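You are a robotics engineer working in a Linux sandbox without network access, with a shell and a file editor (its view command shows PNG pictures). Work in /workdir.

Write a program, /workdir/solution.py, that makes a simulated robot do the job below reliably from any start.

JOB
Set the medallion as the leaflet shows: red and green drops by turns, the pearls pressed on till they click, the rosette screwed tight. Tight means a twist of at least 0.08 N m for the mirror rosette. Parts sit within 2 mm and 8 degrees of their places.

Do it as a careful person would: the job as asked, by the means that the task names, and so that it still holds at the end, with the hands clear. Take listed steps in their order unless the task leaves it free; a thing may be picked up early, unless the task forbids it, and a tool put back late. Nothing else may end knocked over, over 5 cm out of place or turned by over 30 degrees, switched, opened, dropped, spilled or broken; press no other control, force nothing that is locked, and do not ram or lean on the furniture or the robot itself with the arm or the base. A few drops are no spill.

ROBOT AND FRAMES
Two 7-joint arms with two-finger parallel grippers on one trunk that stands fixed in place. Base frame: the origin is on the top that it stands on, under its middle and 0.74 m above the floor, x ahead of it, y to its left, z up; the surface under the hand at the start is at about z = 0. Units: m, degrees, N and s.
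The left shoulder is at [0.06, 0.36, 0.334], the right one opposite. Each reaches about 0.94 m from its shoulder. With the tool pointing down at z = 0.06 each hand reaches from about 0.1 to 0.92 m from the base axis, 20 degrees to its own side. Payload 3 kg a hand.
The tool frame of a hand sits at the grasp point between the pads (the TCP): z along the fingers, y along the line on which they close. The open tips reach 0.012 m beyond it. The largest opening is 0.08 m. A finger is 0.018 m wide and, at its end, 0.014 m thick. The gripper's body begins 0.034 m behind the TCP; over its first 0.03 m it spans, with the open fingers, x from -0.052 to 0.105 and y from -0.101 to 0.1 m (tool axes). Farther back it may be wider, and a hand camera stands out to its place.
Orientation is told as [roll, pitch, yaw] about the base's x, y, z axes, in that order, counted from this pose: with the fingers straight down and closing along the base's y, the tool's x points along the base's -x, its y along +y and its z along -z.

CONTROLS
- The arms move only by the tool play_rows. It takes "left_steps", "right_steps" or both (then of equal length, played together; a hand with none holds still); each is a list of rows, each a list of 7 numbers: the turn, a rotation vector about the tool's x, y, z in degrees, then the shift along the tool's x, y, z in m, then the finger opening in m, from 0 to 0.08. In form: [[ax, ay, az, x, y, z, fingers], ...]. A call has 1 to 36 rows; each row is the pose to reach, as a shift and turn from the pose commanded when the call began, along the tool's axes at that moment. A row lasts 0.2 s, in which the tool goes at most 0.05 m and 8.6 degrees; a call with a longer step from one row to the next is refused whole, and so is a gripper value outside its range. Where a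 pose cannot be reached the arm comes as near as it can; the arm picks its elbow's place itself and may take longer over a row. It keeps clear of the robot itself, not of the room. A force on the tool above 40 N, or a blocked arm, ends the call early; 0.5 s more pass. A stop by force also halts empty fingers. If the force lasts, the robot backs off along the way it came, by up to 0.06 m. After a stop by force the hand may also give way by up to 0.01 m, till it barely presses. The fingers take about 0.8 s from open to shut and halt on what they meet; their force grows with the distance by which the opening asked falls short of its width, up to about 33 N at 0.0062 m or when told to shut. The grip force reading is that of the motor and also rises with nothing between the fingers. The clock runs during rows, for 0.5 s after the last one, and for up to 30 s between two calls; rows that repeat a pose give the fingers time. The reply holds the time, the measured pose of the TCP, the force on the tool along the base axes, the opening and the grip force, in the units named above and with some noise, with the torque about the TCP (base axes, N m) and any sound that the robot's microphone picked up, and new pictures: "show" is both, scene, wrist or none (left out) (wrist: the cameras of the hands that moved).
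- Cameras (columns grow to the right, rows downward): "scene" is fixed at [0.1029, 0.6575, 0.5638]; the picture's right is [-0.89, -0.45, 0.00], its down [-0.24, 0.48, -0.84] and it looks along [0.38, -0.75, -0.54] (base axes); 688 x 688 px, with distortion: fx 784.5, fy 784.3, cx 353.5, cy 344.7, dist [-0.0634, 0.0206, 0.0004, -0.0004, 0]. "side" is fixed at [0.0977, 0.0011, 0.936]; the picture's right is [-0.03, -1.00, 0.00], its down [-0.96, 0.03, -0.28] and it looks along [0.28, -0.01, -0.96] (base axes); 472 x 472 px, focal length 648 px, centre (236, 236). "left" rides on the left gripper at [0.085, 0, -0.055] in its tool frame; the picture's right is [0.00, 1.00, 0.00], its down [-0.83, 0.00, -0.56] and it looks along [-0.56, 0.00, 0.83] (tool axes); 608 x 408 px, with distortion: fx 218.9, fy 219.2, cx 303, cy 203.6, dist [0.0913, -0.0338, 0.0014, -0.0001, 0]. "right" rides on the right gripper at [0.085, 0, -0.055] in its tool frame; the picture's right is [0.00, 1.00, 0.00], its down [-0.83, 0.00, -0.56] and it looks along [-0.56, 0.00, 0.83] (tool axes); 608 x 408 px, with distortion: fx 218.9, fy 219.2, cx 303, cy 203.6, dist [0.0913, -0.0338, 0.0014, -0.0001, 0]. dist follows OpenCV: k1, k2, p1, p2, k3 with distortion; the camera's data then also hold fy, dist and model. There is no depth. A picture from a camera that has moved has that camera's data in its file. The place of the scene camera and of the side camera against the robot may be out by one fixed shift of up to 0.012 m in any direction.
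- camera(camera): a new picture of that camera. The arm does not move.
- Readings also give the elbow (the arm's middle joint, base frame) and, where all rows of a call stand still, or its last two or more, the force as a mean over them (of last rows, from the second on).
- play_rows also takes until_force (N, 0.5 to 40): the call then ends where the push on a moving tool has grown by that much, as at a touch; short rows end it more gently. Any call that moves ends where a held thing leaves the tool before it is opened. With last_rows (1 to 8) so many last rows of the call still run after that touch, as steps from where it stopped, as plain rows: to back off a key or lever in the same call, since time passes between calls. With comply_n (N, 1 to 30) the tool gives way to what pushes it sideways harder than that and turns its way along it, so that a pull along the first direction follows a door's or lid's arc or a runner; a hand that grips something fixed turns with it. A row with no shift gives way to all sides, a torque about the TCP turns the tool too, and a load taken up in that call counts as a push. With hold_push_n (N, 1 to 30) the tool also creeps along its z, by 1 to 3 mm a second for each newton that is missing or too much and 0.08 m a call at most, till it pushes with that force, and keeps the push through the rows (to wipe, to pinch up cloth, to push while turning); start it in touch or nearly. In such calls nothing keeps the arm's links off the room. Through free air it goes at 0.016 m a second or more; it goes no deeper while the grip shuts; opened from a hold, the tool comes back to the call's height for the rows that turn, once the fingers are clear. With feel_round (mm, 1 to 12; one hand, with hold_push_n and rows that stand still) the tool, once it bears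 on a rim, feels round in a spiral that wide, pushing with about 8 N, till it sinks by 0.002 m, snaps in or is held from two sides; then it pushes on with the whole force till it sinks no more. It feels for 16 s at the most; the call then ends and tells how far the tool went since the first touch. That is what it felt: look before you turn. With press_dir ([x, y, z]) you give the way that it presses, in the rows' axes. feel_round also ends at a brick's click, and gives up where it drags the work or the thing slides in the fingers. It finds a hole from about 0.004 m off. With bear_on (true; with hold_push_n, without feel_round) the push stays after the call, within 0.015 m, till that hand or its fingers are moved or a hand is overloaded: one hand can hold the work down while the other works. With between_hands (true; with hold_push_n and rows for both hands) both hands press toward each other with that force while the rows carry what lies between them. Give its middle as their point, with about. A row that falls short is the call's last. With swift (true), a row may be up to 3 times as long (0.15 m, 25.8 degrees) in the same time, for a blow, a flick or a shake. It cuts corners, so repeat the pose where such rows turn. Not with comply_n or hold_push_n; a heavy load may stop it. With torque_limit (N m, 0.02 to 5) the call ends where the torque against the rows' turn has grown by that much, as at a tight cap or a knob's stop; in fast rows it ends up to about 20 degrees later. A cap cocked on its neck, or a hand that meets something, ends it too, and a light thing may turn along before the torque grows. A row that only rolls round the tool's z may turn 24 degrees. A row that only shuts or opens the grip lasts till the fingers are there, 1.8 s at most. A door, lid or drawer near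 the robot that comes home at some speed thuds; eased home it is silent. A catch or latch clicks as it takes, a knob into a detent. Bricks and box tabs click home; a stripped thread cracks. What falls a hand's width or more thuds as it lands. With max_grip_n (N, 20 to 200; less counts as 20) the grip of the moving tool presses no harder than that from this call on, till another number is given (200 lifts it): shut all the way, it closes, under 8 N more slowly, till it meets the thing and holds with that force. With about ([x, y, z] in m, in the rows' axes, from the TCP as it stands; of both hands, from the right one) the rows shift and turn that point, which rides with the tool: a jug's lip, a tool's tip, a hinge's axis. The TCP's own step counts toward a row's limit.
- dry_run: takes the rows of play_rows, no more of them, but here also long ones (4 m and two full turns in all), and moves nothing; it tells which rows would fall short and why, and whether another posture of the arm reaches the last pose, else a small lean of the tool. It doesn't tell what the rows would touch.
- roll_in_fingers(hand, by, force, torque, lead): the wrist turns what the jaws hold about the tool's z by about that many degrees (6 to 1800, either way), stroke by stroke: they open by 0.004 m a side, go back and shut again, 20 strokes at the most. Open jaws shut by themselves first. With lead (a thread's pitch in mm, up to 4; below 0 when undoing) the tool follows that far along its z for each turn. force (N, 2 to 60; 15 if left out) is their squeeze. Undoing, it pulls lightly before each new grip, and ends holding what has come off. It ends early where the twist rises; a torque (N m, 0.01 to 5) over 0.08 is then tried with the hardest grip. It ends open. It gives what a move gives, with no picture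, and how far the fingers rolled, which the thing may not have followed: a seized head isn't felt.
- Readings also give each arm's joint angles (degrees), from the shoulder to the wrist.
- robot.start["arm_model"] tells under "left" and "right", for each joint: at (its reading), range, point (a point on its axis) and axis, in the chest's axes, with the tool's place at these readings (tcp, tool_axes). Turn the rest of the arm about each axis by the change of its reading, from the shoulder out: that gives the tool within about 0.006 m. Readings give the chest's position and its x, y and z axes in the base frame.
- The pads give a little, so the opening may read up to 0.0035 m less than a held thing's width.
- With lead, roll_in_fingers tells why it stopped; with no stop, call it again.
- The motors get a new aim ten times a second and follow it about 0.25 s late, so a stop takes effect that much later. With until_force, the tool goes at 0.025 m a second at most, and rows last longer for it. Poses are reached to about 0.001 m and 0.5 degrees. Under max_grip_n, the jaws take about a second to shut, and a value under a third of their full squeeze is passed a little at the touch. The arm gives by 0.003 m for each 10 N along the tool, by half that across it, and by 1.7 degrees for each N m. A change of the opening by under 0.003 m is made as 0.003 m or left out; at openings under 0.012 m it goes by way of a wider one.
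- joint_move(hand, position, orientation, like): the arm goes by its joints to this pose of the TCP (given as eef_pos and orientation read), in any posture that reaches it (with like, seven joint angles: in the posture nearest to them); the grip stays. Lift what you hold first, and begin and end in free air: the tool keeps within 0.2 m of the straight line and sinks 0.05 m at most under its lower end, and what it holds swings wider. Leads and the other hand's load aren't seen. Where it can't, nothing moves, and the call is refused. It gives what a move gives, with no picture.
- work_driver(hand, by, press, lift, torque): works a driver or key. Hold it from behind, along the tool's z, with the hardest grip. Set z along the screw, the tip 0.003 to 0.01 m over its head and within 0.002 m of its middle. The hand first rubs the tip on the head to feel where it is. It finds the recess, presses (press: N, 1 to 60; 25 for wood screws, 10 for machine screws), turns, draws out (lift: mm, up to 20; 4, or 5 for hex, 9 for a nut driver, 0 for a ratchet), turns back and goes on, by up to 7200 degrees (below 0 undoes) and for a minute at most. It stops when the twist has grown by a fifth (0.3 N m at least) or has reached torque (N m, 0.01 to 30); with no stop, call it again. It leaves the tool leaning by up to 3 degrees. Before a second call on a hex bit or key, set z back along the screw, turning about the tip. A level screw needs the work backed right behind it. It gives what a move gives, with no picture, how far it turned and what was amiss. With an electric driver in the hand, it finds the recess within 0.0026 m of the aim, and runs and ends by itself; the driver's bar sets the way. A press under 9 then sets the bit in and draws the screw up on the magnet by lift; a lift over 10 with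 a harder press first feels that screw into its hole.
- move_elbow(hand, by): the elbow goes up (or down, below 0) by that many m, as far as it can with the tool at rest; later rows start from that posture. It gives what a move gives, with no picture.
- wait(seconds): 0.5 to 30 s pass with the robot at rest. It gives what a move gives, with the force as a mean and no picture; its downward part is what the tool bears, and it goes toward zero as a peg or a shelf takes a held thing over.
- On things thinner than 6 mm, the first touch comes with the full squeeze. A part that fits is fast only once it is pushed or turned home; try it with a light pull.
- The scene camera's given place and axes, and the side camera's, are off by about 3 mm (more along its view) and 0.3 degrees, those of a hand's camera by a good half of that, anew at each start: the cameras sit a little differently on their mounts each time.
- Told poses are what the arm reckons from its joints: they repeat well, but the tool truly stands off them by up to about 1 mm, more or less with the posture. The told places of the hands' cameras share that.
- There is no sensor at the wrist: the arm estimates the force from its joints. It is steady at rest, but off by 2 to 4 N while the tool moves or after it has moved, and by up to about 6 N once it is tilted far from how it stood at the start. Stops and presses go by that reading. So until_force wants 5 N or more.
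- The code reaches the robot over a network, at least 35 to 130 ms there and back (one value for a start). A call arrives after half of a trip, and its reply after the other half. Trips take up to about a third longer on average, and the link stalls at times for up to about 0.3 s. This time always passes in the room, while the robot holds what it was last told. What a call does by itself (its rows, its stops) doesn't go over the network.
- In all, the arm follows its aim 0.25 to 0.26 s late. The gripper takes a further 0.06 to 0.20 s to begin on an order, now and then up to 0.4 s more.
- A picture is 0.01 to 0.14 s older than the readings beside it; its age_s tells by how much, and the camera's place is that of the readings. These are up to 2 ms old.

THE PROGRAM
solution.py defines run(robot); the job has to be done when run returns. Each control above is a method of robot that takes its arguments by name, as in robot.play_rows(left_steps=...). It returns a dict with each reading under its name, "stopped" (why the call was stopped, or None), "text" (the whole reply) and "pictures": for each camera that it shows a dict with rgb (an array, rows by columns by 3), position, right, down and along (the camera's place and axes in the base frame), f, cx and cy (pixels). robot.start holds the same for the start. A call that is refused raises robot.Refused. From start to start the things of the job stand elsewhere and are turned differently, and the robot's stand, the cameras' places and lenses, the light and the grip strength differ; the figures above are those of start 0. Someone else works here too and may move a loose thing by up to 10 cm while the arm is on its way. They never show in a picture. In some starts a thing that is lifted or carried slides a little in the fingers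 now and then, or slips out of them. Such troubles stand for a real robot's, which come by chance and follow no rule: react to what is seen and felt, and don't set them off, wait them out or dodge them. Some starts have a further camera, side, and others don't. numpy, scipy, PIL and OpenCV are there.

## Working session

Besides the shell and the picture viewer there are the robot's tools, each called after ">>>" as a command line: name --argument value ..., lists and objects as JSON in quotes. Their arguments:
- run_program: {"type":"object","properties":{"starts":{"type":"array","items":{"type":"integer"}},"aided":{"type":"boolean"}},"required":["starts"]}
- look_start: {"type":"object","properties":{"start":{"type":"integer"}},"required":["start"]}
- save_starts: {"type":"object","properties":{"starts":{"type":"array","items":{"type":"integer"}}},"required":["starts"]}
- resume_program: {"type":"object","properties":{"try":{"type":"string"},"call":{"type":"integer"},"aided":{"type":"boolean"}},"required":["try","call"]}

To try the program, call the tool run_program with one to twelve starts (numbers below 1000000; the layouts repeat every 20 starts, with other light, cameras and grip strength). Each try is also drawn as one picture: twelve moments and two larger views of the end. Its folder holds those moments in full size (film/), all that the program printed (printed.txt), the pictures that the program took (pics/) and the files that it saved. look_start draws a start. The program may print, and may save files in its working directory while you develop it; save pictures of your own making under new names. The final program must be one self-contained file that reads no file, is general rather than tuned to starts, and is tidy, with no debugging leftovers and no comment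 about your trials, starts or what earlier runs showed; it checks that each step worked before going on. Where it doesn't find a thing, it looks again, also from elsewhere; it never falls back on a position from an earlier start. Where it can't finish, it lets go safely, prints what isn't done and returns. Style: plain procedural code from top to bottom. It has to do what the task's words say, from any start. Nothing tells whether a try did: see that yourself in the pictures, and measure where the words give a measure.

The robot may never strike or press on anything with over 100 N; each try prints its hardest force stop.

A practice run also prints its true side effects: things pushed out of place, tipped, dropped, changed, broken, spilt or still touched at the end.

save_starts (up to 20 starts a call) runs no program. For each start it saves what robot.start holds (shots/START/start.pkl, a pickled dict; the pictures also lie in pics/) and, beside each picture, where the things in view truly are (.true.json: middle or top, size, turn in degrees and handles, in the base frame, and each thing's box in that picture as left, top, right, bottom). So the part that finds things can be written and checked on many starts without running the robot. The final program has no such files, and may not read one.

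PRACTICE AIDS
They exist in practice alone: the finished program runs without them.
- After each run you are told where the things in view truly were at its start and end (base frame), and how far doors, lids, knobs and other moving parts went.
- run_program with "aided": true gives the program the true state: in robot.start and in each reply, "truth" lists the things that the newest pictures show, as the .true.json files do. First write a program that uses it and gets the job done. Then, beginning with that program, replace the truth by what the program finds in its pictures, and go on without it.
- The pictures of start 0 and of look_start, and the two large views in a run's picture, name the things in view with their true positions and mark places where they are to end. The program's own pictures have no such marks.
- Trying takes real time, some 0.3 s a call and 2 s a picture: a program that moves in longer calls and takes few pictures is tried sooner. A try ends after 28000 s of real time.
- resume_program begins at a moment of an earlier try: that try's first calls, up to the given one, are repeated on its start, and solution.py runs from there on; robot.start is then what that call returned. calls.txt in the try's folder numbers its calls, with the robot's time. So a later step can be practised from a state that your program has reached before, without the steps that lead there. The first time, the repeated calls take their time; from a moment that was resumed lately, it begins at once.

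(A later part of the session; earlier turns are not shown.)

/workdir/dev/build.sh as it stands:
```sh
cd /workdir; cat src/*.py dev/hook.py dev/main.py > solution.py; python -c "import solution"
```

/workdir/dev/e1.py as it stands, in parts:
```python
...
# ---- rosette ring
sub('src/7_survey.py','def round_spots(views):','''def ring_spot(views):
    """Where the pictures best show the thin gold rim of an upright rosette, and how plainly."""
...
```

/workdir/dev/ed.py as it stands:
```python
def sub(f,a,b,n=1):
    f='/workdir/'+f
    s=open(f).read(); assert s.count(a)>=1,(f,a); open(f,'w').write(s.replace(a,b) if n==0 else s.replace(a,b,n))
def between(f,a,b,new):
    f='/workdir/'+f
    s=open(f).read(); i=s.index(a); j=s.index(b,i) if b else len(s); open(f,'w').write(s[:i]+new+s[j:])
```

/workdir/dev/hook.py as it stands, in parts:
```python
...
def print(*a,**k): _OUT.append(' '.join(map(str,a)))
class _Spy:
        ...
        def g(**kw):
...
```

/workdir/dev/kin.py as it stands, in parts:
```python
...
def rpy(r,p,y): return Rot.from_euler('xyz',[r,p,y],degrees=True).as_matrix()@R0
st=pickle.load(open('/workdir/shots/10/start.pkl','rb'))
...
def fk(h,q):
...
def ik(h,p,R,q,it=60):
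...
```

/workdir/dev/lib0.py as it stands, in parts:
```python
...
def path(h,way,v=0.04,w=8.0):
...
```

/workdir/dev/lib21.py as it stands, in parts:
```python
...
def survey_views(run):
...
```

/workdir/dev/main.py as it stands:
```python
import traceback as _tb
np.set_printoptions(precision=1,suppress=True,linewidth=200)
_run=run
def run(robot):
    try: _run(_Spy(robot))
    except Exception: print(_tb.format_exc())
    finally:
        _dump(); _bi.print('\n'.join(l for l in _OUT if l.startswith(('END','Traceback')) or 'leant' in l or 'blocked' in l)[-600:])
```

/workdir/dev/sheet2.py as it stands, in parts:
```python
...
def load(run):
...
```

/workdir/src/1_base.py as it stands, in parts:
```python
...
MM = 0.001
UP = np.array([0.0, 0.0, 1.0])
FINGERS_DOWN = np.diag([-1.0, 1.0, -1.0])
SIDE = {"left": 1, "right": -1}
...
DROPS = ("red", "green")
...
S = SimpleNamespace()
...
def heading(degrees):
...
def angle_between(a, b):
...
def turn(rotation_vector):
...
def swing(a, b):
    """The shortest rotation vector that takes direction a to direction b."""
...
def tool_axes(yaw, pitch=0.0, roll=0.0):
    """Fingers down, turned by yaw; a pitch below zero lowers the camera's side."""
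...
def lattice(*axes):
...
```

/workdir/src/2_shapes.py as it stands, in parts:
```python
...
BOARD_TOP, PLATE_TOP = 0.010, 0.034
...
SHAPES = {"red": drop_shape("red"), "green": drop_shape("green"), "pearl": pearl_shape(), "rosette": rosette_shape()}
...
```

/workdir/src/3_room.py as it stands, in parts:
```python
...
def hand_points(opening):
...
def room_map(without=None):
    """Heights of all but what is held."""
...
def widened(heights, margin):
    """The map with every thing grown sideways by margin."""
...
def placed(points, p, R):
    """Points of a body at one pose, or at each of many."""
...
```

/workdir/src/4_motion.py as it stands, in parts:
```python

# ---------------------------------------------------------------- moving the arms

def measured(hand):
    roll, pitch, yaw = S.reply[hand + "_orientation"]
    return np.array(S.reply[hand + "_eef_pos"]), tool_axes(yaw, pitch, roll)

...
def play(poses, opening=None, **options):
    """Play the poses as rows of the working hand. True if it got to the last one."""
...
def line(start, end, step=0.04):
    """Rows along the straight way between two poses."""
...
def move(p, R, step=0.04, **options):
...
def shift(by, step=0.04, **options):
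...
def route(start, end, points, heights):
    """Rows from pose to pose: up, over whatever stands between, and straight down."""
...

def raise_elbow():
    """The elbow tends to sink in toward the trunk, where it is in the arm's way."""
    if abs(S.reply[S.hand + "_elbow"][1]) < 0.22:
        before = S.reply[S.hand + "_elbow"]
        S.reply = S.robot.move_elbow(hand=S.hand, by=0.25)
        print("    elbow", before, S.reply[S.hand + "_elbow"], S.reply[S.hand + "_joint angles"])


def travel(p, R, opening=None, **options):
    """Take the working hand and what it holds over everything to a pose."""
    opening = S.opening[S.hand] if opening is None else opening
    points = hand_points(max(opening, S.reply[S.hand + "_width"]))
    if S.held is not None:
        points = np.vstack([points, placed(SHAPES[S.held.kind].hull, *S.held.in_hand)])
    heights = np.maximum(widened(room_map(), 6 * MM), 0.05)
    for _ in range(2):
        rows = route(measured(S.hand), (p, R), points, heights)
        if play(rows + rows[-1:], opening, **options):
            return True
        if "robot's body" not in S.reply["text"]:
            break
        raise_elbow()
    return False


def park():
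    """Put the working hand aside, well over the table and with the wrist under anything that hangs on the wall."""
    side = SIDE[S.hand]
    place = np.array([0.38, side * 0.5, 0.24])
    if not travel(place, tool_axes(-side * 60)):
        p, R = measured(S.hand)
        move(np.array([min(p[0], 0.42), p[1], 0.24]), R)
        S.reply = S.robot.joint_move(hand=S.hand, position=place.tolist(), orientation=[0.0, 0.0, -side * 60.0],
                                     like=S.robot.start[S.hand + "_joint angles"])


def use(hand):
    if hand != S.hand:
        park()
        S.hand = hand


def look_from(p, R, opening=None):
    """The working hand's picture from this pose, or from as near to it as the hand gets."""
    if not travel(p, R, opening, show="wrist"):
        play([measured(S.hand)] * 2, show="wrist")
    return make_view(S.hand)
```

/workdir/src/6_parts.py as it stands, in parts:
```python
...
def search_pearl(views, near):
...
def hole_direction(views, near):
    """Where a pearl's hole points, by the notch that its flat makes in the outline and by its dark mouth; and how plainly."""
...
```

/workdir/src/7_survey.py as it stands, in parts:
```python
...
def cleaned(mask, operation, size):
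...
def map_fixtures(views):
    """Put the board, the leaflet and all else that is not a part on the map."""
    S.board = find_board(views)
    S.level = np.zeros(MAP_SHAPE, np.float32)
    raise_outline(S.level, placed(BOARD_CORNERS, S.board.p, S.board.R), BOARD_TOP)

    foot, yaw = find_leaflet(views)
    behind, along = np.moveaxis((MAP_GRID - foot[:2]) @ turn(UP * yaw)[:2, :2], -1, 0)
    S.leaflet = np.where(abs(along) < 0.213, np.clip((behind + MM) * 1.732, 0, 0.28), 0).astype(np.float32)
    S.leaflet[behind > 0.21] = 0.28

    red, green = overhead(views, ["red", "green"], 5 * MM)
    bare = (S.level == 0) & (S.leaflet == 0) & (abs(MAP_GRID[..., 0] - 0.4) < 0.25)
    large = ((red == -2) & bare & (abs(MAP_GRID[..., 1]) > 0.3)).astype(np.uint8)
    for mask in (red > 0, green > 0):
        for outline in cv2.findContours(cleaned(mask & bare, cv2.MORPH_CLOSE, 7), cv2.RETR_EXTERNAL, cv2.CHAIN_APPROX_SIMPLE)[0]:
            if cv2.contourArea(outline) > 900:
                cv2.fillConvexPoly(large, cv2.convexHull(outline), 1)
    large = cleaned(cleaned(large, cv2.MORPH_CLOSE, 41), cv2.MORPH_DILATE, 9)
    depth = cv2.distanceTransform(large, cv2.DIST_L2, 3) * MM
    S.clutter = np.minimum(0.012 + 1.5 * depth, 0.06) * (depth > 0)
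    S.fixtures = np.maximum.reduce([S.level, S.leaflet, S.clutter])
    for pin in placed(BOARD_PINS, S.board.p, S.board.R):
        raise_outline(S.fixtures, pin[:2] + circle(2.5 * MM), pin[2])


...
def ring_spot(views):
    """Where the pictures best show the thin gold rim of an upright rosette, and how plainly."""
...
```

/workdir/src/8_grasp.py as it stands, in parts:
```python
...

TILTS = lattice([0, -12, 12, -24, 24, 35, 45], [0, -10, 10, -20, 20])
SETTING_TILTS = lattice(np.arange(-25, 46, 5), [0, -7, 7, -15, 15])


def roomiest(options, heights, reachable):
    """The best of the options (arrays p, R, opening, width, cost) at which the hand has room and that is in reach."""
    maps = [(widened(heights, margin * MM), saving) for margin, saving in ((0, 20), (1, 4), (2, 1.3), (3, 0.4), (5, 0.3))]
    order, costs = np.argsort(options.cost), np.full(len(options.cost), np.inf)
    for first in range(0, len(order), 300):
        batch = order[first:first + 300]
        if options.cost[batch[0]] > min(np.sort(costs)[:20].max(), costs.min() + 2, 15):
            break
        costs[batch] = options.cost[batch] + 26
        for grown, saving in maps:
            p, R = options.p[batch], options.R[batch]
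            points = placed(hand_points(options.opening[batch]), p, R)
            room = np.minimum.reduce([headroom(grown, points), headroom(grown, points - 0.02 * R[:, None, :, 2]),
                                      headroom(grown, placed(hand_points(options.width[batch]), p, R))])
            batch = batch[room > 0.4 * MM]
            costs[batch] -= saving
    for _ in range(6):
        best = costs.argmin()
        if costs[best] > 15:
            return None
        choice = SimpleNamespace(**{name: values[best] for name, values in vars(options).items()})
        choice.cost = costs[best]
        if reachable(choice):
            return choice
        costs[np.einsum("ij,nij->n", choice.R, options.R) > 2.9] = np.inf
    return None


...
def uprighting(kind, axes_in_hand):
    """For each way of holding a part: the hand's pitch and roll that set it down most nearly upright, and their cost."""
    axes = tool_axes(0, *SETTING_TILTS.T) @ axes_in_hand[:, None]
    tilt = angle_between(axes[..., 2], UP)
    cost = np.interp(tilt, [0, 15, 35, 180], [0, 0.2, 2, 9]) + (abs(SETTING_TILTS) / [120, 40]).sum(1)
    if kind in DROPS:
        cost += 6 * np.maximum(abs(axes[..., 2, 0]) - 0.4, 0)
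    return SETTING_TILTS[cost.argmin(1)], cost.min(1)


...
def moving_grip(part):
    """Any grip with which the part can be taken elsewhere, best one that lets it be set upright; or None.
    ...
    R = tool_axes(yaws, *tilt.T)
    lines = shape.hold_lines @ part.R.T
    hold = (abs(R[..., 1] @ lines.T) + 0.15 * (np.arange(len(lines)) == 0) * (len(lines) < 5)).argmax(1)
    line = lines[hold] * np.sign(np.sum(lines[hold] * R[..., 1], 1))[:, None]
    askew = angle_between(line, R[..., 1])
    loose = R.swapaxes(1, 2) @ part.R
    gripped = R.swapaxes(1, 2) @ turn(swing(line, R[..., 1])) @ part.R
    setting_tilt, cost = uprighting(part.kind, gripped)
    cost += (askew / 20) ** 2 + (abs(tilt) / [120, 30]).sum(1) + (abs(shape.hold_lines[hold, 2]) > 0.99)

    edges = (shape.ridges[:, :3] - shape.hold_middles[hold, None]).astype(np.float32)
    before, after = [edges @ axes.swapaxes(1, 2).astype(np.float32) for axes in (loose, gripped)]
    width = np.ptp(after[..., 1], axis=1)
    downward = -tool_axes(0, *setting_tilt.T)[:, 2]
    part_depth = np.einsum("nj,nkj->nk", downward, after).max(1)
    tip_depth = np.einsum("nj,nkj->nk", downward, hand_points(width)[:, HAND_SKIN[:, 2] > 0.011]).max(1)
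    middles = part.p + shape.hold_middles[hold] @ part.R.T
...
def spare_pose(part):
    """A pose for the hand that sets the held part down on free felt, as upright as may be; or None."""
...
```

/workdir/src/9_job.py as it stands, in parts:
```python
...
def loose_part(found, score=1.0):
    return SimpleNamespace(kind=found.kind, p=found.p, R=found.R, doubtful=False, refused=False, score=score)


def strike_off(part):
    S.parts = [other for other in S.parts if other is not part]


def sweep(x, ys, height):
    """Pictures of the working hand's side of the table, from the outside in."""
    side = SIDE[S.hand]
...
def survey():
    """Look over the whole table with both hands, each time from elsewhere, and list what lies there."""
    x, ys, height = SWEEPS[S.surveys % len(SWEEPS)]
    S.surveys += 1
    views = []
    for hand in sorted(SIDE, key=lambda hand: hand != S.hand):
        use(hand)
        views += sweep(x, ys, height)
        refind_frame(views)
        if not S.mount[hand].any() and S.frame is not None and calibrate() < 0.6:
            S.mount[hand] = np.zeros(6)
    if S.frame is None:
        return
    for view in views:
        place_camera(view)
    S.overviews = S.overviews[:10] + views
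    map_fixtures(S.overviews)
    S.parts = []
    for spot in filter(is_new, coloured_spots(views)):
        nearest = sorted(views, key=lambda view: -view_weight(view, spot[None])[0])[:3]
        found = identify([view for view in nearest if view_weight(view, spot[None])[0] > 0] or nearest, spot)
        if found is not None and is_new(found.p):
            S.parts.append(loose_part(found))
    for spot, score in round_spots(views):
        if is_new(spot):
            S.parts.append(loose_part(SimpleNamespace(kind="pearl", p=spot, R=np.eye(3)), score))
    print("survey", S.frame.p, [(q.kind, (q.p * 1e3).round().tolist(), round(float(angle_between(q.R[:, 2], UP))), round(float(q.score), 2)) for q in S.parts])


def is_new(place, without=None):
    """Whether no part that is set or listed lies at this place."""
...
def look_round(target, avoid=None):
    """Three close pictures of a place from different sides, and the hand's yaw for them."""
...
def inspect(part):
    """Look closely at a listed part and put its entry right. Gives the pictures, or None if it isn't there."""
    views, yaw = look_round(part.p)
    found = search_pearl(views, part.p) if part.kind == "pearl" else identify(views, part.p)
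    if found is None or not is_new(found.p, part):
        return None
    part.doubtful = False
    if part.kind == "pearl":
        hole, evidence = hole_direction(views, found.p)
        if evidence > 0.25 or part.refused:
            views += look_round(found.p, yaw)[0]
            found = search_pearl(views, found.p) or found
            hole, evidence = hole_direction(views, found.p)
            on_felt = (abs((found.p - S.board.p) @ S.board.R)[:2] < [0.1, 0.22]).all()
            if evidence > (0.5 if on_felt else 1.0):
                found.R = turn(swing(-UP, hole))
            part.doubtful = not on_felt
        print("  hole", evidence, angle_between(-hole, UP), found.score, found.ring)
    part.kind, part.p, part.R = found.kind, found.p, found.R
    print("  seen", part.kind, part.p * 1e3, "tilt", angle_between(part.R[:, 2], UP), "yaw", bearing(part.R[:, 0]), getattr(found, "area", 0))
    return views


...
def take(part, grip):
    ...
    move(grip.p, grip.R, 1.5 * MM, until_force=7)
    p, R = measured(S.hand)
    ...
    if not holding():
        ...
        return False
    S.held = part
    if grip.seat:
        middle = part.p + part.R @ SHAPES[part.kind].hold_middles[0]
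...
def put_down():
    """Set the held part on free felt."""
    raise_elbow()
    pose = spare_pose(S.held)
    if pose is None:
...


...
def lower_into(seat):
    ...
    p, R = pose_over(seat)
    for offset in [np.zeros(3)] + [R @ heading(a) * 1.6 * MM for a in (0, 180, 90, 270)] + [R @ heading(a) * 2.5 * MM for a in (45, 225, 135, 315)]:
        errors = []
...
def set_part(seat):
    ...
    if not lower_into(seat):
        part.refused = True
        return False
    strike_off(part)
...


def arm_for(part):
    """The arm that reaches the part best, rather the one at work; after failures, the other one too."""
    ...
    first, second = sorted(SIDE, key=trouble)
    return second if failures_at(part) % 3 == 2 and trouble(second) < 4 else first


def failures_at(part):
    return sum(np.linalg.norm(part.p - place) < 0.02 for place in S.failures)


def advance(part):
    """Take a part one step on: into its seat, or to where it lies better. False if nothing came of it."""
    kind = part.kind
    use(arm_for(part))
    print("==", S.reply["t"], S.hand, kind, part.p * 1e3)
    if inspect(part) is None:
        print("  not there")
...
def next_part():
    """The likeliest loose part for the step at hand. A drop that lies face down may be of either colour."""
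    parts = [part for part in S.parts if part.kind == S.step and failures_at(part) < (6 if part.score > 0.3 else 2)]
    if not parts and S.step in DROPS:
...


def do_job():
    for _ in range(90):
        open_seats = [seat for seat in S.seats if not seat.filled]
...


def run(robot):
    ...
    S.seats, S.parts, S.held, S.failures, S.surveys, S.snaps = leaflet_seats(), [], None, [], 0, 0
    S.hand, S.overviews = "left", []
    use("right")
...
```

```bash
cd /workdir && cat > dev/t26.py <<'EOF'
import pickle,numpy as np
exec(open('/workdir/dev/kin.py').read())
np.set_printoptions(precision=2,suppress=True,linewidth=170)
ex=pickle.load(open('/tmp/ex.pkl','rb'))
for h,q in ex[::len(ex)//14]:
    s=1 if h=='left' else -1
    p=np.array([0.38,s*0.5,0.24]); R=rpy(0,0,-s*60)
    p0,R0_,_,_=fk(h,q); qq=q
    for t in np.linspace(0,1,30):
        Rt=R0_@Rot.from_rotvec(t*Rot.from_matrix(R0_.T@R).as_rotvec()).as_matrix()
        qq,e,m=ik(h,p0+(p-p0)*t,Rt,qq,13)
    q1,e1,m1=ik(h,p,R,st[h+'_joint angles'])
    P=np.array([fk(h,qq+(q1-qq)*t)[0] for t in np.linspace(0,1,30)]); W=np.array([fk(h,qq+(q1-qq)*t)[3][6] for t in np.linspace(0,1,30)])
    print(h[0],q.round()[:3],qq.round(),round(e,3),'->',q1.round(),'x',P[:,0].min().round(2),P[:,0].max().round(2),'y',(s*P[:,1]).min().round(2),(s*P[:,1]).max().round(2),'z',P[:,2].min().round(2),P[:,2].max().round(2))
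EOF
python dev/t26.py; python - <<'EOF'
import pickle,numpy as np
for run in ('011_start87','011_start78','010_start65','011_start80'):
    L=pickle.load(open(f'/workdir/runs/{run}/log.pkl','rb')); seen=set()
    for t,n,kw,r in L:
        for h in ('left','right'):
            if h+'_eef_pos' in r and abs(abs(r[h+'_eef_pos'][1])-0.5)<0.003: seen.add((h[0],)+tuple(int(round(a,-1)) for a in r[h+'_joint angles']))
    print(run,sorted(seen))
EOF
```

```text
r [-66. -24. 117.] [ -65.  -36.   44.  160.   31.   53. -107.] 0.0 -> [ -2. -30. -23. 161. -15.  48. -72.] x 0.38 0.38 y 0.5 0.5 z 0.24 0.27
r [-99. -41. 118.] [ -71.  -40.   50.  159.   37.   56. -112.] 0.0 -> [ -2. -30. -23. 161. -15.  48. -72.] x 0.38 0.38 y 0.5 0.5 z 0.24 0.28
r [-58. -37. 138.] [ -59.  -34.   38.  160.   26.   51. -104.] 0.0 -> [ -2. -30. -23. 161. -15.  48. -72.] x 0.38 0.38 y 0.5 0.5 z 0.24 0.27
r [ 138.  -31. -125.] [ 29. -45. -55. 158. -43.  59. -51.] 0.0 -> [ -2. -30. -23. 161. -15.  48. -72.] x 0.38 0.38 y 0.5 0.5 z 0.24 0.25
r [ 156.  -85. -105.] [ 34. -50. -60. 158. -48.  64. -47.] 0.0 -> [ -2. -30. -23. 161. -15.  48. -72.] x 0.38 0.38 y 0.5 0.5 z 0.24 0.26
r [ 152.  -86. -108.] [ 37. -54. -62. 157. -51.  67. -45.] 0.0 -> [ -2. -30. -23. 161. -15.  48. -72.] x 0.38 0.38 y 0.5 0.5 z 0.24 0.27
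r [ 162.  -67. -112.] [ 34. -51. -60. 158. -48.  64. -47.] 0.0 -> [ -2. -30. -23. 161. -15.  48. -72.] x 0.38 0.38 y 0.5 0.5 z 0.24 0.26
r [ 150.  -85. -107.] [ 37. -54. -62. 157. -51.  67. -45.] 0.0 -> [ -2. -30. -23. 161. -15.  48. -72.] x 0.38 0.38 y 0.5 0.5 z 0.24 0.27
r [ 158.  -85. -106.] [ 37. -54. -62. 157. -51.  66. -45.] 0.0 -> [ -2. -30. -23. 161. -15.  48. -72.] x 0.38 0.38 y 0.5 0.5 z 0.24 0.26
r [ 162.  -66. -112.] [ 35. -51. -60. 158. -48.  64. -47.] 0.0 -> [ -2. -30. -23. 161. -15.  48. -72.] x 0.38 0.38 y 0.5 0.5 z 0.24 0.26
r [-60. -37. 142.] [ -58.  -33.   37.  160.   26.   51. -103.] 0.0 -> [ -2. -30. -23. 161. -15.  48. -72.] x 0.38 0.38 y 0.5 0.5 z 0.24 0.26
r [-88. -18. 147.] [ -60.  -34.   39.  160.   27.   51. -104.] 0.0 -> [ -2. -30. -23. 161. -15.  48. -72.] x 0.38 0.38 y 0.5 0.5 z 0.24 0.27
r [-87. -31. 134.] [ -66.  -37.   45.  160.   32.   53. -108.] 0.0 -> [ -2. -30. -23. 161. -15.  48. -72.] x 0.38 0.38 y 0.5 0.5 z 0.24 0.27
l [-82. -35. 159.] [-53. -32.  31. 161.  21.  49. -99.] 0.0 -> [ 15. -35. -41. 160. -29.  52. -62.] x 0.38 0.38 y 0.5 0.5 z 0.24 0.27
r [-77. -33. 132.] [ -62.  -35.   41.  160.   29.   52. -105.] 0.0 -> [ -2. -30. -23. 161. -15.  48. -72.] x 0.38 0.38 y 0.5 0.5 z 0.24 0.27
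011_start87 [('l', -150, 50, 120, 160, -50, 60, -50), ('l', -140, 50, 120, 160, -50, 70, -50), ('l', -60, -30, 40, 160, 30, 50, -100), ('l', -40, -30, 20, 160, 20, 50, -100), ('l', -30, -30, 10, 160, 10, 50, -90), ('l', -10, -30, -20, 160, -10, 50, -70), ('r', -70, -40, 40, 160, 30, 50, -110), ('r', -60, -40, 40, 160, 30, 50, -110), ('r', -60, -30, 40, 160, 30, 50, -100), ('r', -50, -30, 30, 160, 20, 50, -100), ('r', -40, -30, 20, 160, 10, 50, -90), ('r', -20, -30, 0, 160, 0, 50, -80)]
011_start78 [('l', -40, -30, 20, 160, 10, 50, -90), ('l', 0, -30, -30, 160, -20, 50, -70), ('l', 10, -30, -30, 160, -20, 50, -70), ('r', -150, 50, 120, 160, -50, 60, -50), ('r', -70, -40, 50, 160, 30, 50, -110)]
010_start65 [('l', -60, -40, 40, 160, 30, 50, -110), ('l', -40, -30, 20, 160, 10, 50, -90), ('l', -40, -30, 20, 160, 20, 50, -100), ('l', -30, -30, 0, 160, 0, 50, -90), ('l', 0, -30, -30, 160, -20, 50, -70), ('r', -70, -40, 50, 160, 30, 50, -110), ('r', -60, -40, 40, 160, 30, 50, -100), ('r', -60, -30, 40, 160, 30, 50, -100), ('r', 0, -30, -20, 160, -10, 50, -70), ('r', 100, 50, -120, 160, 50, 70, -120), ('r', 110, 40, -130, 160, 30, 50, -110), ('r', 120, 30, -140, 160, 30, 50, -100)]
011_start80 [('l', -20, -30, -10, 160, 0, 50, -80), ('l', -10, -30, -20, 160, -10, 50, -80), ('l', 10, -30, -40, 160, -30, 50, -60), ('r', -60, -40, 40, 160, 30, 50, -110), ('r', -10, -30, -20, 160, -10, 50, -80), ('r', 0, -30, -20, 160, -10, 50, -70)]
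```

```bash
cd /workdir && cat > dev/t26.py <<'EOF'
import pickle,numpy as np
exec(open('/workdir/dev/kin.py').read())
np.set_printoptions(precision=2,suppress=True,linewidth=170)
ex=pickle.load(open('/tmp/ex.pkl','rb'))
ex=ex[::len(ex)//6]+[('left',np.array([-150, 50, 120, 160, -50, 60, -50.])),('right',np.array([110, 40, -130, 160, 30, 50, -110.])),('right',np.array([-150, 50, 120, 160, -50, 60, -50.]))]
for P0 in ([0.38,0.5,0.24],[0.38,0.0,0.22]):
  for h,q in ex:
    s=1 if h=='left' else -1
    p=np.array(P0)*[1,s,1]; R=rpy(0,0,-s*(60 if P0[1] else 120))
    p0,R0_,_,_=fk(h,q); qq=q
    for t in np.linspace(0,1,30):
        Rt=R0_@Rot.from_rotvec(t*Rot.from_matrix(R0_.T@R).as_rotvec()).as_matrix()
        qq,e,m=ik(h,p0+(p-p0)*t,Rt,qq,8)
    q1,e1,m1=ik(h,p,R,st[h+'_joint angles'])
    P=np.array([fk(h,qq+(q1-qq)*t)[0] for t in np.linspace(0,1,30)])
    print(h[0],qq.round(),round(e,3),'->',q1.round(),'x',P[:,0].min().round(2),P[:,0].max().round(2),'y',(s*P[:,1]).min().round(2),(s*P[:,1]).max().round(2),'z',P[:,2].min().round(2),P[:,2].max().round(2))
  print()
EOF
python dev/t26.py
```

```text
r [ -67.  -38.   46.  159.   33.   54. -109.] 0.0 -> [ -2. -30. -23. 161. -15.  48. -72.] x 0.38 0.38 y 0.5 0.5 z 0.24 0.28
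r [ -59.  -34.   38.  160.   26.   51. -103.] 0.0 -> [ -2. -30. -23. 161. -15.  48. -72.] x 0.38 0.38 y 0.5 0.5 z 0.24 0.26
r [ 52. -84. -70. 154. -69.  93. -32.] 0.0 -> [ -2. -30. -23. 161. -15.  48. -72.] x 0.36 0.38 y 0.5 0.51 z 0.24 0.3
r [ 50. -79. -69. 155. -67.  89. -34.] 0.0 -> [ -2. -30. -23. 161. -15.  48. -72.] x 0.36 0.38 y 0.5 0.51 z 0.24 0.3
r [ -54.  -32.   33.  160.   22.   49. -100.] 0.0 -> [ -2. -30. -23. 161. -15.  48. -72.] x 0.38 0.38 y 0.5 0.5 z 0.24 0.26
r [-152.   43.  126.  159.  -41.   58.  -53.] 0.0 -> [ -2. -30. -23. 161. -15.  48. -72.] x 0.27 0.38 y 0.45 0.54 z 0.07 0.24
r [ -58.  -33.   37.  160.   25.   50. -103.] 0.0 -> [ -2. -30. -23. 161. -15.  48. -72.] x 0.38 0.38 y 0.5 0.5 z 0.24 0.26
l [-147.   49.  121.  158.  -46.   62.  -48.] 0.0 -> [ 15. -35. -41. 160. -29.  52. -62.] x 0.26 0.38 y 0.45 0.56 z 0.06 0.24
r [ 112.   38. -133.  159.   34.   54. -109.] 0.0 -> [ -2. -30. -23. 161. -15.  48. -72.] x 0.29 0.38 y 0.45 0.51 z 0.09 0.24
r [-147.   49.  121.  158.  -46.   62.  -48.] 0.0 -> [ -2. -30. -23. 161. -15.  48. -72.] x 0.26 0.38 y 0.44 0.54 z 0.06 0.24

r [-39. -27.  86. 137.  35.  51. -97.] 0.0 -> [ 29.  -2.  20. 139.   1.  43. -72.] x 0.38 0.38 y -0.01 -0.0 z 0.22 0.28
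r [-37. -20.  85. 138.  28.  47. -92.] 0.0 -> [ 29.  -2.  20. 139.   1.  43. -72.] x 0.38 0.38 y -0.01 -0.0 z 0.22 0.26
r [143. -78. -80. 132. -75.  89. -23.] 0.0 -> [ 29.  -2.  20. 139.   1.  43. -72.] x 0.37 0.42 y -0.0 0.08 z 0.22 0.47
r [144. -84. -79. 132. -78.  94. -23.] 0.0 -> [ 29.  -2.  20. 139.   1.  43. -72.] x 0.37 0.43 y -0.0 0.09 z 0.22 0.48
r [-30.  -9.  78. 139.  12.  44. -81.] 0.0 -> [ 29.  -2.  20. 139.   1.  43. -72.] x 0.38 0.38 y -0.0 0.0 z 0.22 0.23
r [-62.   5. 111. 139.  -7.  43. -66.] 0.0 -> [ 29.  -2.  20. 139.   1.  43. -72.] x 0.38 0.38 y -0.0 0.0 z 0.2 0.22
r [-34. -13.  82. 138.  18.  45. -85.] 0.0 -> [ 29.  -2.  20. 139.   1.  43. -72.] x 0.38 0.38 y -0.01 0.0 z 0.22 0.24
l [-74.   3. 123. 139.  -4.  43. -69.] 0.0 -> [ 39.  -2.   9. 139.   0.  43. -72.] x 0.38 0.38 y 0.0 0.0 z 0.2 0.22
r [ 140.   37.  -93.  136.   46.   57. -104.] 0.0 -> [ 29.  -2.  20. 139.   1.  43. -72.] x 0.34 0.38 y -0.0 0.05 z 0.1 0.22
r [-74.   3. 123. 139.  -4.  43. -69.] 0.0 -> [ 29.  -2.  20. 139.   1.  43. -72.] x 0.38 0.38 y -0.0 0.0 z 0.2 0.22
```

```bash
cd /workdir && python - <<'EOF'
import glob,collections,re
C=collections.Counter()
for f in sorted(glob.glob('runs/01[01]_*/out.txt')):
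    for ep in open(f).read().split('\n==')[1:]:
        m=re.search(r'home\? (\w+)',ep)
        if m and 'lowered' in ep: C[m[1],ep.count('lowered')]+=1
print(sorted(C.items()))
EOF
cat > dev/e2.py <<'EOF'
import sys; sys.path.insert(0,'/workdir/dev')
from ed import *
sub('src/7_survey.py','for mask in (red > 0, green > 0):\n        for outline in cv2.findContours(cleaned(mask & bare, cv2.MORPH_CLOSE, 7)','for mask in (red > 0, green > -0.5):\n        for outline in cv2.findContours(cleaned(mask & bare, cv2.MORPH_CLOSE, 13)')
sub('src/7_survey.py','np.minimum(0.012 + 1.5 * depth, 0.06)','np.minimum(0.012 + 1.5 * depth, 0.07)')
between('src/4_motion.py','def raise_elbow():','def use(hand):','''def travel(p, R, opening=None, **options):
    """Take the working hand and what it holds over everything to a pose; low over the table it feels its way."""
    opening = S.opening[S.hand] if opening is None else opening
    points = hand_points(max(opening, S.reply[S.hand + "_width"]))
    if S.held is not None:
        points = np.vstack([points, placed(SHAPES[S.held.kind].hull, *S.held.in_hand)])
    rise = max(SAFE_HEIGHT - placed(points, p, R)[:, 2].min(), 0)
    rows = route(measured(S.hand), (p + UP * rise, R), points, np.maximum(widened(room_map(), 6 * MM), SAFE_HEIGHT - 8 * MM))
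    if rise < 3 * MM:
        return play(rows + [(p, R)], opening, **options)
    if play(rows, opening) and play(line(measured(S.hand), (p, R), 5 * MM) + [(p, R)], until_force=12, **options):
        return True
    if S.reply["stopped"]:
        shift(UP * 0.015)
    return False


def move_by_joints(place, yaw):
    """Go to a pose high over the table in a posture like the one that the arm began with."""
    try:
        S.reply = S.robot.joint_move(hand=S.hand, position=place, orientation=[0.0, 0.0, yaw],
                                     like=S.robot.start[S.hand + "_joint angles"])
    except S.robot.Refused:
        print("    refused")


def unwind():
    """A shoulder that has wound itself up puts the elbow in the arm's way; unwind it over the middle of the table."""
    place, yaw = [0.36, 0.0, 0.22], -SIDE[S.hand] * 120.0
    if abs(S.reply[S.hand + "_joint angles"][2]) > 98:
        before = S.reply[S.hand + "_joint angles"]
        travel(np.array(place), tool_axes(yaw))
        if measured(S.hand)[0][2] > 0.18:
            move_by_joints(place, yaw)
        print("    unwind", before, S.reply[S.hand + "_joint angles"])


def park():
    """Put the working hand aside, well over the table and with the wrist under anything that hangs on the wall."""
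    place, yaw = [0.38, SIDE[S.hand] * 0.5, 0.24], -SIDE[S.hand] * 60.0
    if not travel(np.array(place), tool_axes(yaw)):
        p, R = measured(S.hand)
        move(np.array([min(p[0], 0.42), p[1], 0.24]), R)
        move_by_joints(place, yaw)


''')
sub('src/4_motion.py','# ---------------------------------------------------------------- moving the arms\n','# ---------------------------------------------------------------- moving the arms\n\nSAFE_HEIGHT = 0.058  # above this, nothing but what is on the map stands in the hand\'s way\n\n')
sub('src/9_job.py','''    """Set the held part on free felt."""
    raise_elbow()
''','''    """Set the held part on free felt."""
    unwind()
''')
sub('src/9_job.py','''    raise_elbow()
    grip = setting_grip''','''    unwind()
    grip = setting_grip''')
sub('src/9_job.py','''    use(arm_for(part))
''','''    use(arm_for(part))
    unwind()
''')
# survey
sub('src/9_job.py','''        if found is not None and is_new(found.p):
            S.parts.append(loose_part(found))
''','''        if found is not None and is_new(found.p):
            found.p[2] = max(found.p[2], spot[2] - 2 * MM)
            S.parts.append(loose_part(found))
    spot, score = ring_spot(views)
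    if score > 0.5 and not S.seats[-1].filled and all(part.kind != "rosette" for part in S.parts):
        S.parts = [part for part in S.parts if np.linalg.norm((part.p - spot)[:2]) > 0.02]
        S.parts.append(loose_part(SimpleNamespace(kind="rosette", p=spot, R=np.eye(3))))
''')
between('src/9_job.py','    part.doubtful = False\n    if part.kind == "pearl":','    part.kind, part.p, part.R = found','''    part.doubtful = False
    if part.kind == "pearl":
        on_felt = (abs((found.p - S.board.p) @ S.board.R)[:2] < [0.1, 0.22]).all()
        hole, evidence = hole_direction(views, found.p)
        if evidence > 3 or part.handled or not on_felt:
            views += look_round(found.p, yaw)[0]
            found = search_pearl(views, found.p) or found
            hole, evidence = hole_direction(views, found.p)
            if evidence > (4 / (1 + part.refusals) if on_felt else 25):
                found.R = turn(swing(-UP, hole))
            part.doubtful = not on_felt and evidence > 6
        print("  hole", len(views), evidence, angle_between(-hole, UP), found.score, found.ring)
''')
sub('src/9_job.py','doubtful=False, refused=False, score=score','doubtful=False, handled=False, refusals=0, score=score')
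sub('src/9_job.py','        part.refused = True\n','        part.refusals += 1\n')
sub('src/9_job.py','    S.held = part\n','    S.held, part.handled = part, True\n')
sub('src/9_job.py',' + [R @ heading(a) * 2.5 * MM for a in (45, 225, 135, 315)]:',':')
# failures
between('src/9_job.py','def failures_at(part):','def advance(part):','''def count_near(places, part):
    return sum(np.linalg.norm(part.p - place) < 0.015 for place in places)


''')
sub('src/9_job.py','failures_at(part) % 3 == 2','count_near(S.failures, part) % 3 == 2')
sub('src/9_job.py','''        strike_off(part)
        S.stale = part.score > 0.3
        return False
''','''        strike_off(part)
        S.blanks.append(part.p)
        S.stale = part.score > 0.3
        return False
    part.score = 1.0
''')
between('src/9_job.py','    parts = [part for part in S.parts if part.kind == S.step and failures_at','def do_job','''    open_parts = [part for part in S.parts if count_near(S.failures, part) < 9 and count_near(S.blanks, part) < (4 if part.score > 0.3 else 2)]
    parts = [part for part in open_parts if part.kind == S.step]
    if not parts and S.step in DROPS:
        parts = [part for part in open_parts if part.kind in DROPS and part.R[2, 2] < -0.5]
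    return min(parts, default=None,
               key=lambda part: count_near(S.failures, part) + (arm_for(part) != S.hand) * 0.5 - 4 * min(part.score / 0.35, 1))


''')
sub('src/9_job.py','S.hand, S.overviews = "left", []','S.hand, S.overviews, S.blanks = "left", [], []')
# uprighting
between('src/8_grasp.py','TILTS = lattice','def roomiest','''TILTS = lattice([0, -12, 12, -24, 24, 35, 45, 50], [0, -10, 10, -20, 20])
SETTING_TILTS = lattice(np.arange(-30, 51, 5), [0, -7, 7, -15, 15])


''')
between('src/8_grasp.py','    cost = np.interp(tilt, [0, 15, 35, 180]','    if kind in DROPS:','''    cost = np.interp(tilt, *TILT_COSTS[kind]) + (abs(SETTING_TILTS) / [120, 40]).sum(1)
    if kind != "rosette":
        cost += 99 * (abs(SETTING_TILTS[:, 0] - 10) > 35)
''')
sub('src/8_grasp.py','''[0, -7, 7, -15, 15])
''','''[0, -7, 7, -15, 15])
# What it costs to let a part go at a tilt. Beyond 105 degrees the rosette falls on its face.
TILT_COSTS = dict.fromkeys(SHAPES, ([0, 15, 35, 180], [0, 0.2, 2, 9]))
TILT_COSTS["rosette"] = [0, 15, 30, 95, 102, 112, 180], [0, 0.2, 2, 3.5, 4.5, 9, 9.5]
''')
EOF
python dev/e2.py && bash dev/build.sh && grep -n "refused\|failures_at" src/*.py; grep -n "" runs/011_start77/calls.txt | sed -n 372,378p | cut -c1-120
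```

```text
[(('green', 1), 26), (('green', 2), 1), (('pearl', 1), 52), (('red', 1), 27), (('rosette', 1), 6)]
src/4_motion.py:131:        print("    refused")
372:372 644.0 s play_rows
373:373 648.2 s play_rows
374:374 652.7 s play_rows
375:375 654.7 s play_rows
376:376 656.6 s play_rows
377:377 665.5 s dry_run
378:378 665.7 s dry_run
```

```bash
cd /workdir && cat > dev/t27.py <<'EOF'
exec(open('/workdir/dev/lib21.py').read())
V=survey_views('011_start77'); S.hand='right'
def in_reach(*a): return True
def eul(R): return Rotation.from_matrix(R@FINGERS_DOWN).as_euler('xyz',degrees=True)
def rest(kind,p,R):
    p=np.array(p,float); p[2]=BOARD_TOP-placed(SHAPES[kind].hull,np.zeros(3),R)[:,2].min(); return p
cases=[('rosette',t,y) for t in (180,90,62) for y in (0,70)]+[('pearl',t,30) for t in (70,115,143)]+[('red',180,0),('red',90,40)]
for kind,t,y in cases+[('lean',141,0)]:
    R=turn(UP*y)@turn([t,0,0])
    if kind=='lean': kind='rosette'; R=turn([0,-141,0]); R=turn(UP*180)@R if R[0,2]<0 else R; p=np.array([517.6,-131.1,18.1])*MM
    else: p=rest(kind,[0.29,0.05,0],R)
    part=loose_part(SimpleNamespace(kind=kind,p=p,R=R)); S.parts=[part]; S.held=None
    t0=time.time(); g=moving_grip(part)
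    if g is None: print(kind,t,'none'); continue
    S.held=part; part.in_hand=g.part_place,g.part_axes; S.reply={'right_width':g.width-0.001}
    q=spare_pose(part)
    print(kind,t,y,'cost',round(g.cost,2),'pick',eul(g.R),'in hand',g.part_place*1e3,'z',round(g.p[2]*1e3,1),'| set',None if q is None else (eul(q.R),q.p*1e3,round(float(angle_between((q.R@g.part_axes)[:,2],UP)))),round(time.time()-t0,1))
EOF
python dev/t27.py
```

```text
rosette 180 0 cost 6.13 pick [  0.  50. 130.] in hand [-0.79 -0.    4.46] z 25.2 | set (array([  0., -30.,  75.]), array([281.25,  39.19,  33.16]), 100) 3.3
rosette 180 70 cost 6.13 pick [  0.  50. 130.] in hand [-0.79  0.    4.46] z 25.2 | set (array([  0., -30.,  75.]), array([281.25,  39.19,  33.23]), 100) 3.4
rosette 90 0 cost 1.11 pick [  0. -24.  85.] in hand [-5.02 -0.    8.74] z 34.2 | set (array([  0.,  50., 135.]), array([279.55,  44.45,  33.48]), 16) 2.9
rosette 90 70 cost 1.86 pick [  0. -24. 175.] in hand [-5.02 -0.   10.24] z 35.6 | set (array([  0.,  50., 135.]), array([278.74,  45.26,  34.45]), 16) 3.0
rosette 62 0 cost 0.62 pick [  0. -12.  90.] in hand [-4.21  0.   10.04] z 35.1 | set (array([  0.,  50., 135.]), array([278.48,  45.52,  31.68]), 0) 2.7
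rosette 62 70 cost 0.59 pick [  0. -12. 160.] in hand [-4.21  0.    6.54] z 31.7 | set (array([  0.,  50., 135.]), array([280.37,  43.63,  29.43]), 0) 2.7
pearl 70 30 cost 1.73 pick [  0. -12. 115.] in hand [-2.5  0.   8. ] z 25.0 | set (array([  0.,  45., 135.]), array([279.25,  44.75,  25.85]), 14) 1.6
pearl 115 30 cost 4.37 pick [  0. -12. 115.] in hand [-2.5  0.   8. ] z 25.0 | set (array([  0.,  45., 135.]), array([279.25,  44.75,  25.85]), 58) 1.6
pearl 143 30 cost 5.69 pick [  0. -12. 135.] in hand [-2.5  0.   8. ] z 25.1 | set (array([  0.,  45., 135.]), array([279.25,  44.75,  25.85]), 87) 1.7
red 180 0 cost 6.98 pick [-0. 50. 90.] in hand [-2.88  0.    9.82] z 25.0 | set (array([ -0., -25.,  30.]), array([276.14,  38.62,  26.19]), 105) 1.5
red 90 40 cost 2.67 pick [  0. -12. 130.] in hand [-2.01  0.    6.4 ] z 24.2 | set (array([ 0., 45., 60.]), array([283.55,  44.69,  25.85]), 33) 1.6
rosette 141 0 cost 10.29 pick [  0.  45. 180.] in hand [ 0.57 -0.    2.53] z 19.5 | set (array([  0.,   0., 135.]), array([281.59,  42.41,  25.73]), 174) 11.5
```

```bash
cd /workdir && python - <<'EOF'
import sys; sys.path.insert(0,'/workdir/dev')
from ed import *
sub('src/8_grasp.py','+ (abs(SETTING_TILTS) / [120, 40]).sum(1)','+ (abs(SETTING_TILTS) / [120, 40]).sum(1) + 0.4 * (SETTING_TILTS[:, 0] > 45)')
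sub('src/8_grasp.py','+ (abs(tilt) / [120, 30]).sum(1) +','+ (abs(tilt) / [120, 30]).sum(1) + 0.4 * (tilt[:, 0] > 45) +')
sub('src/9_job.py','for _ in range(90):','for _ in range(55):')
EOF
bash dev/build.sh
```

```text
(no output)
```

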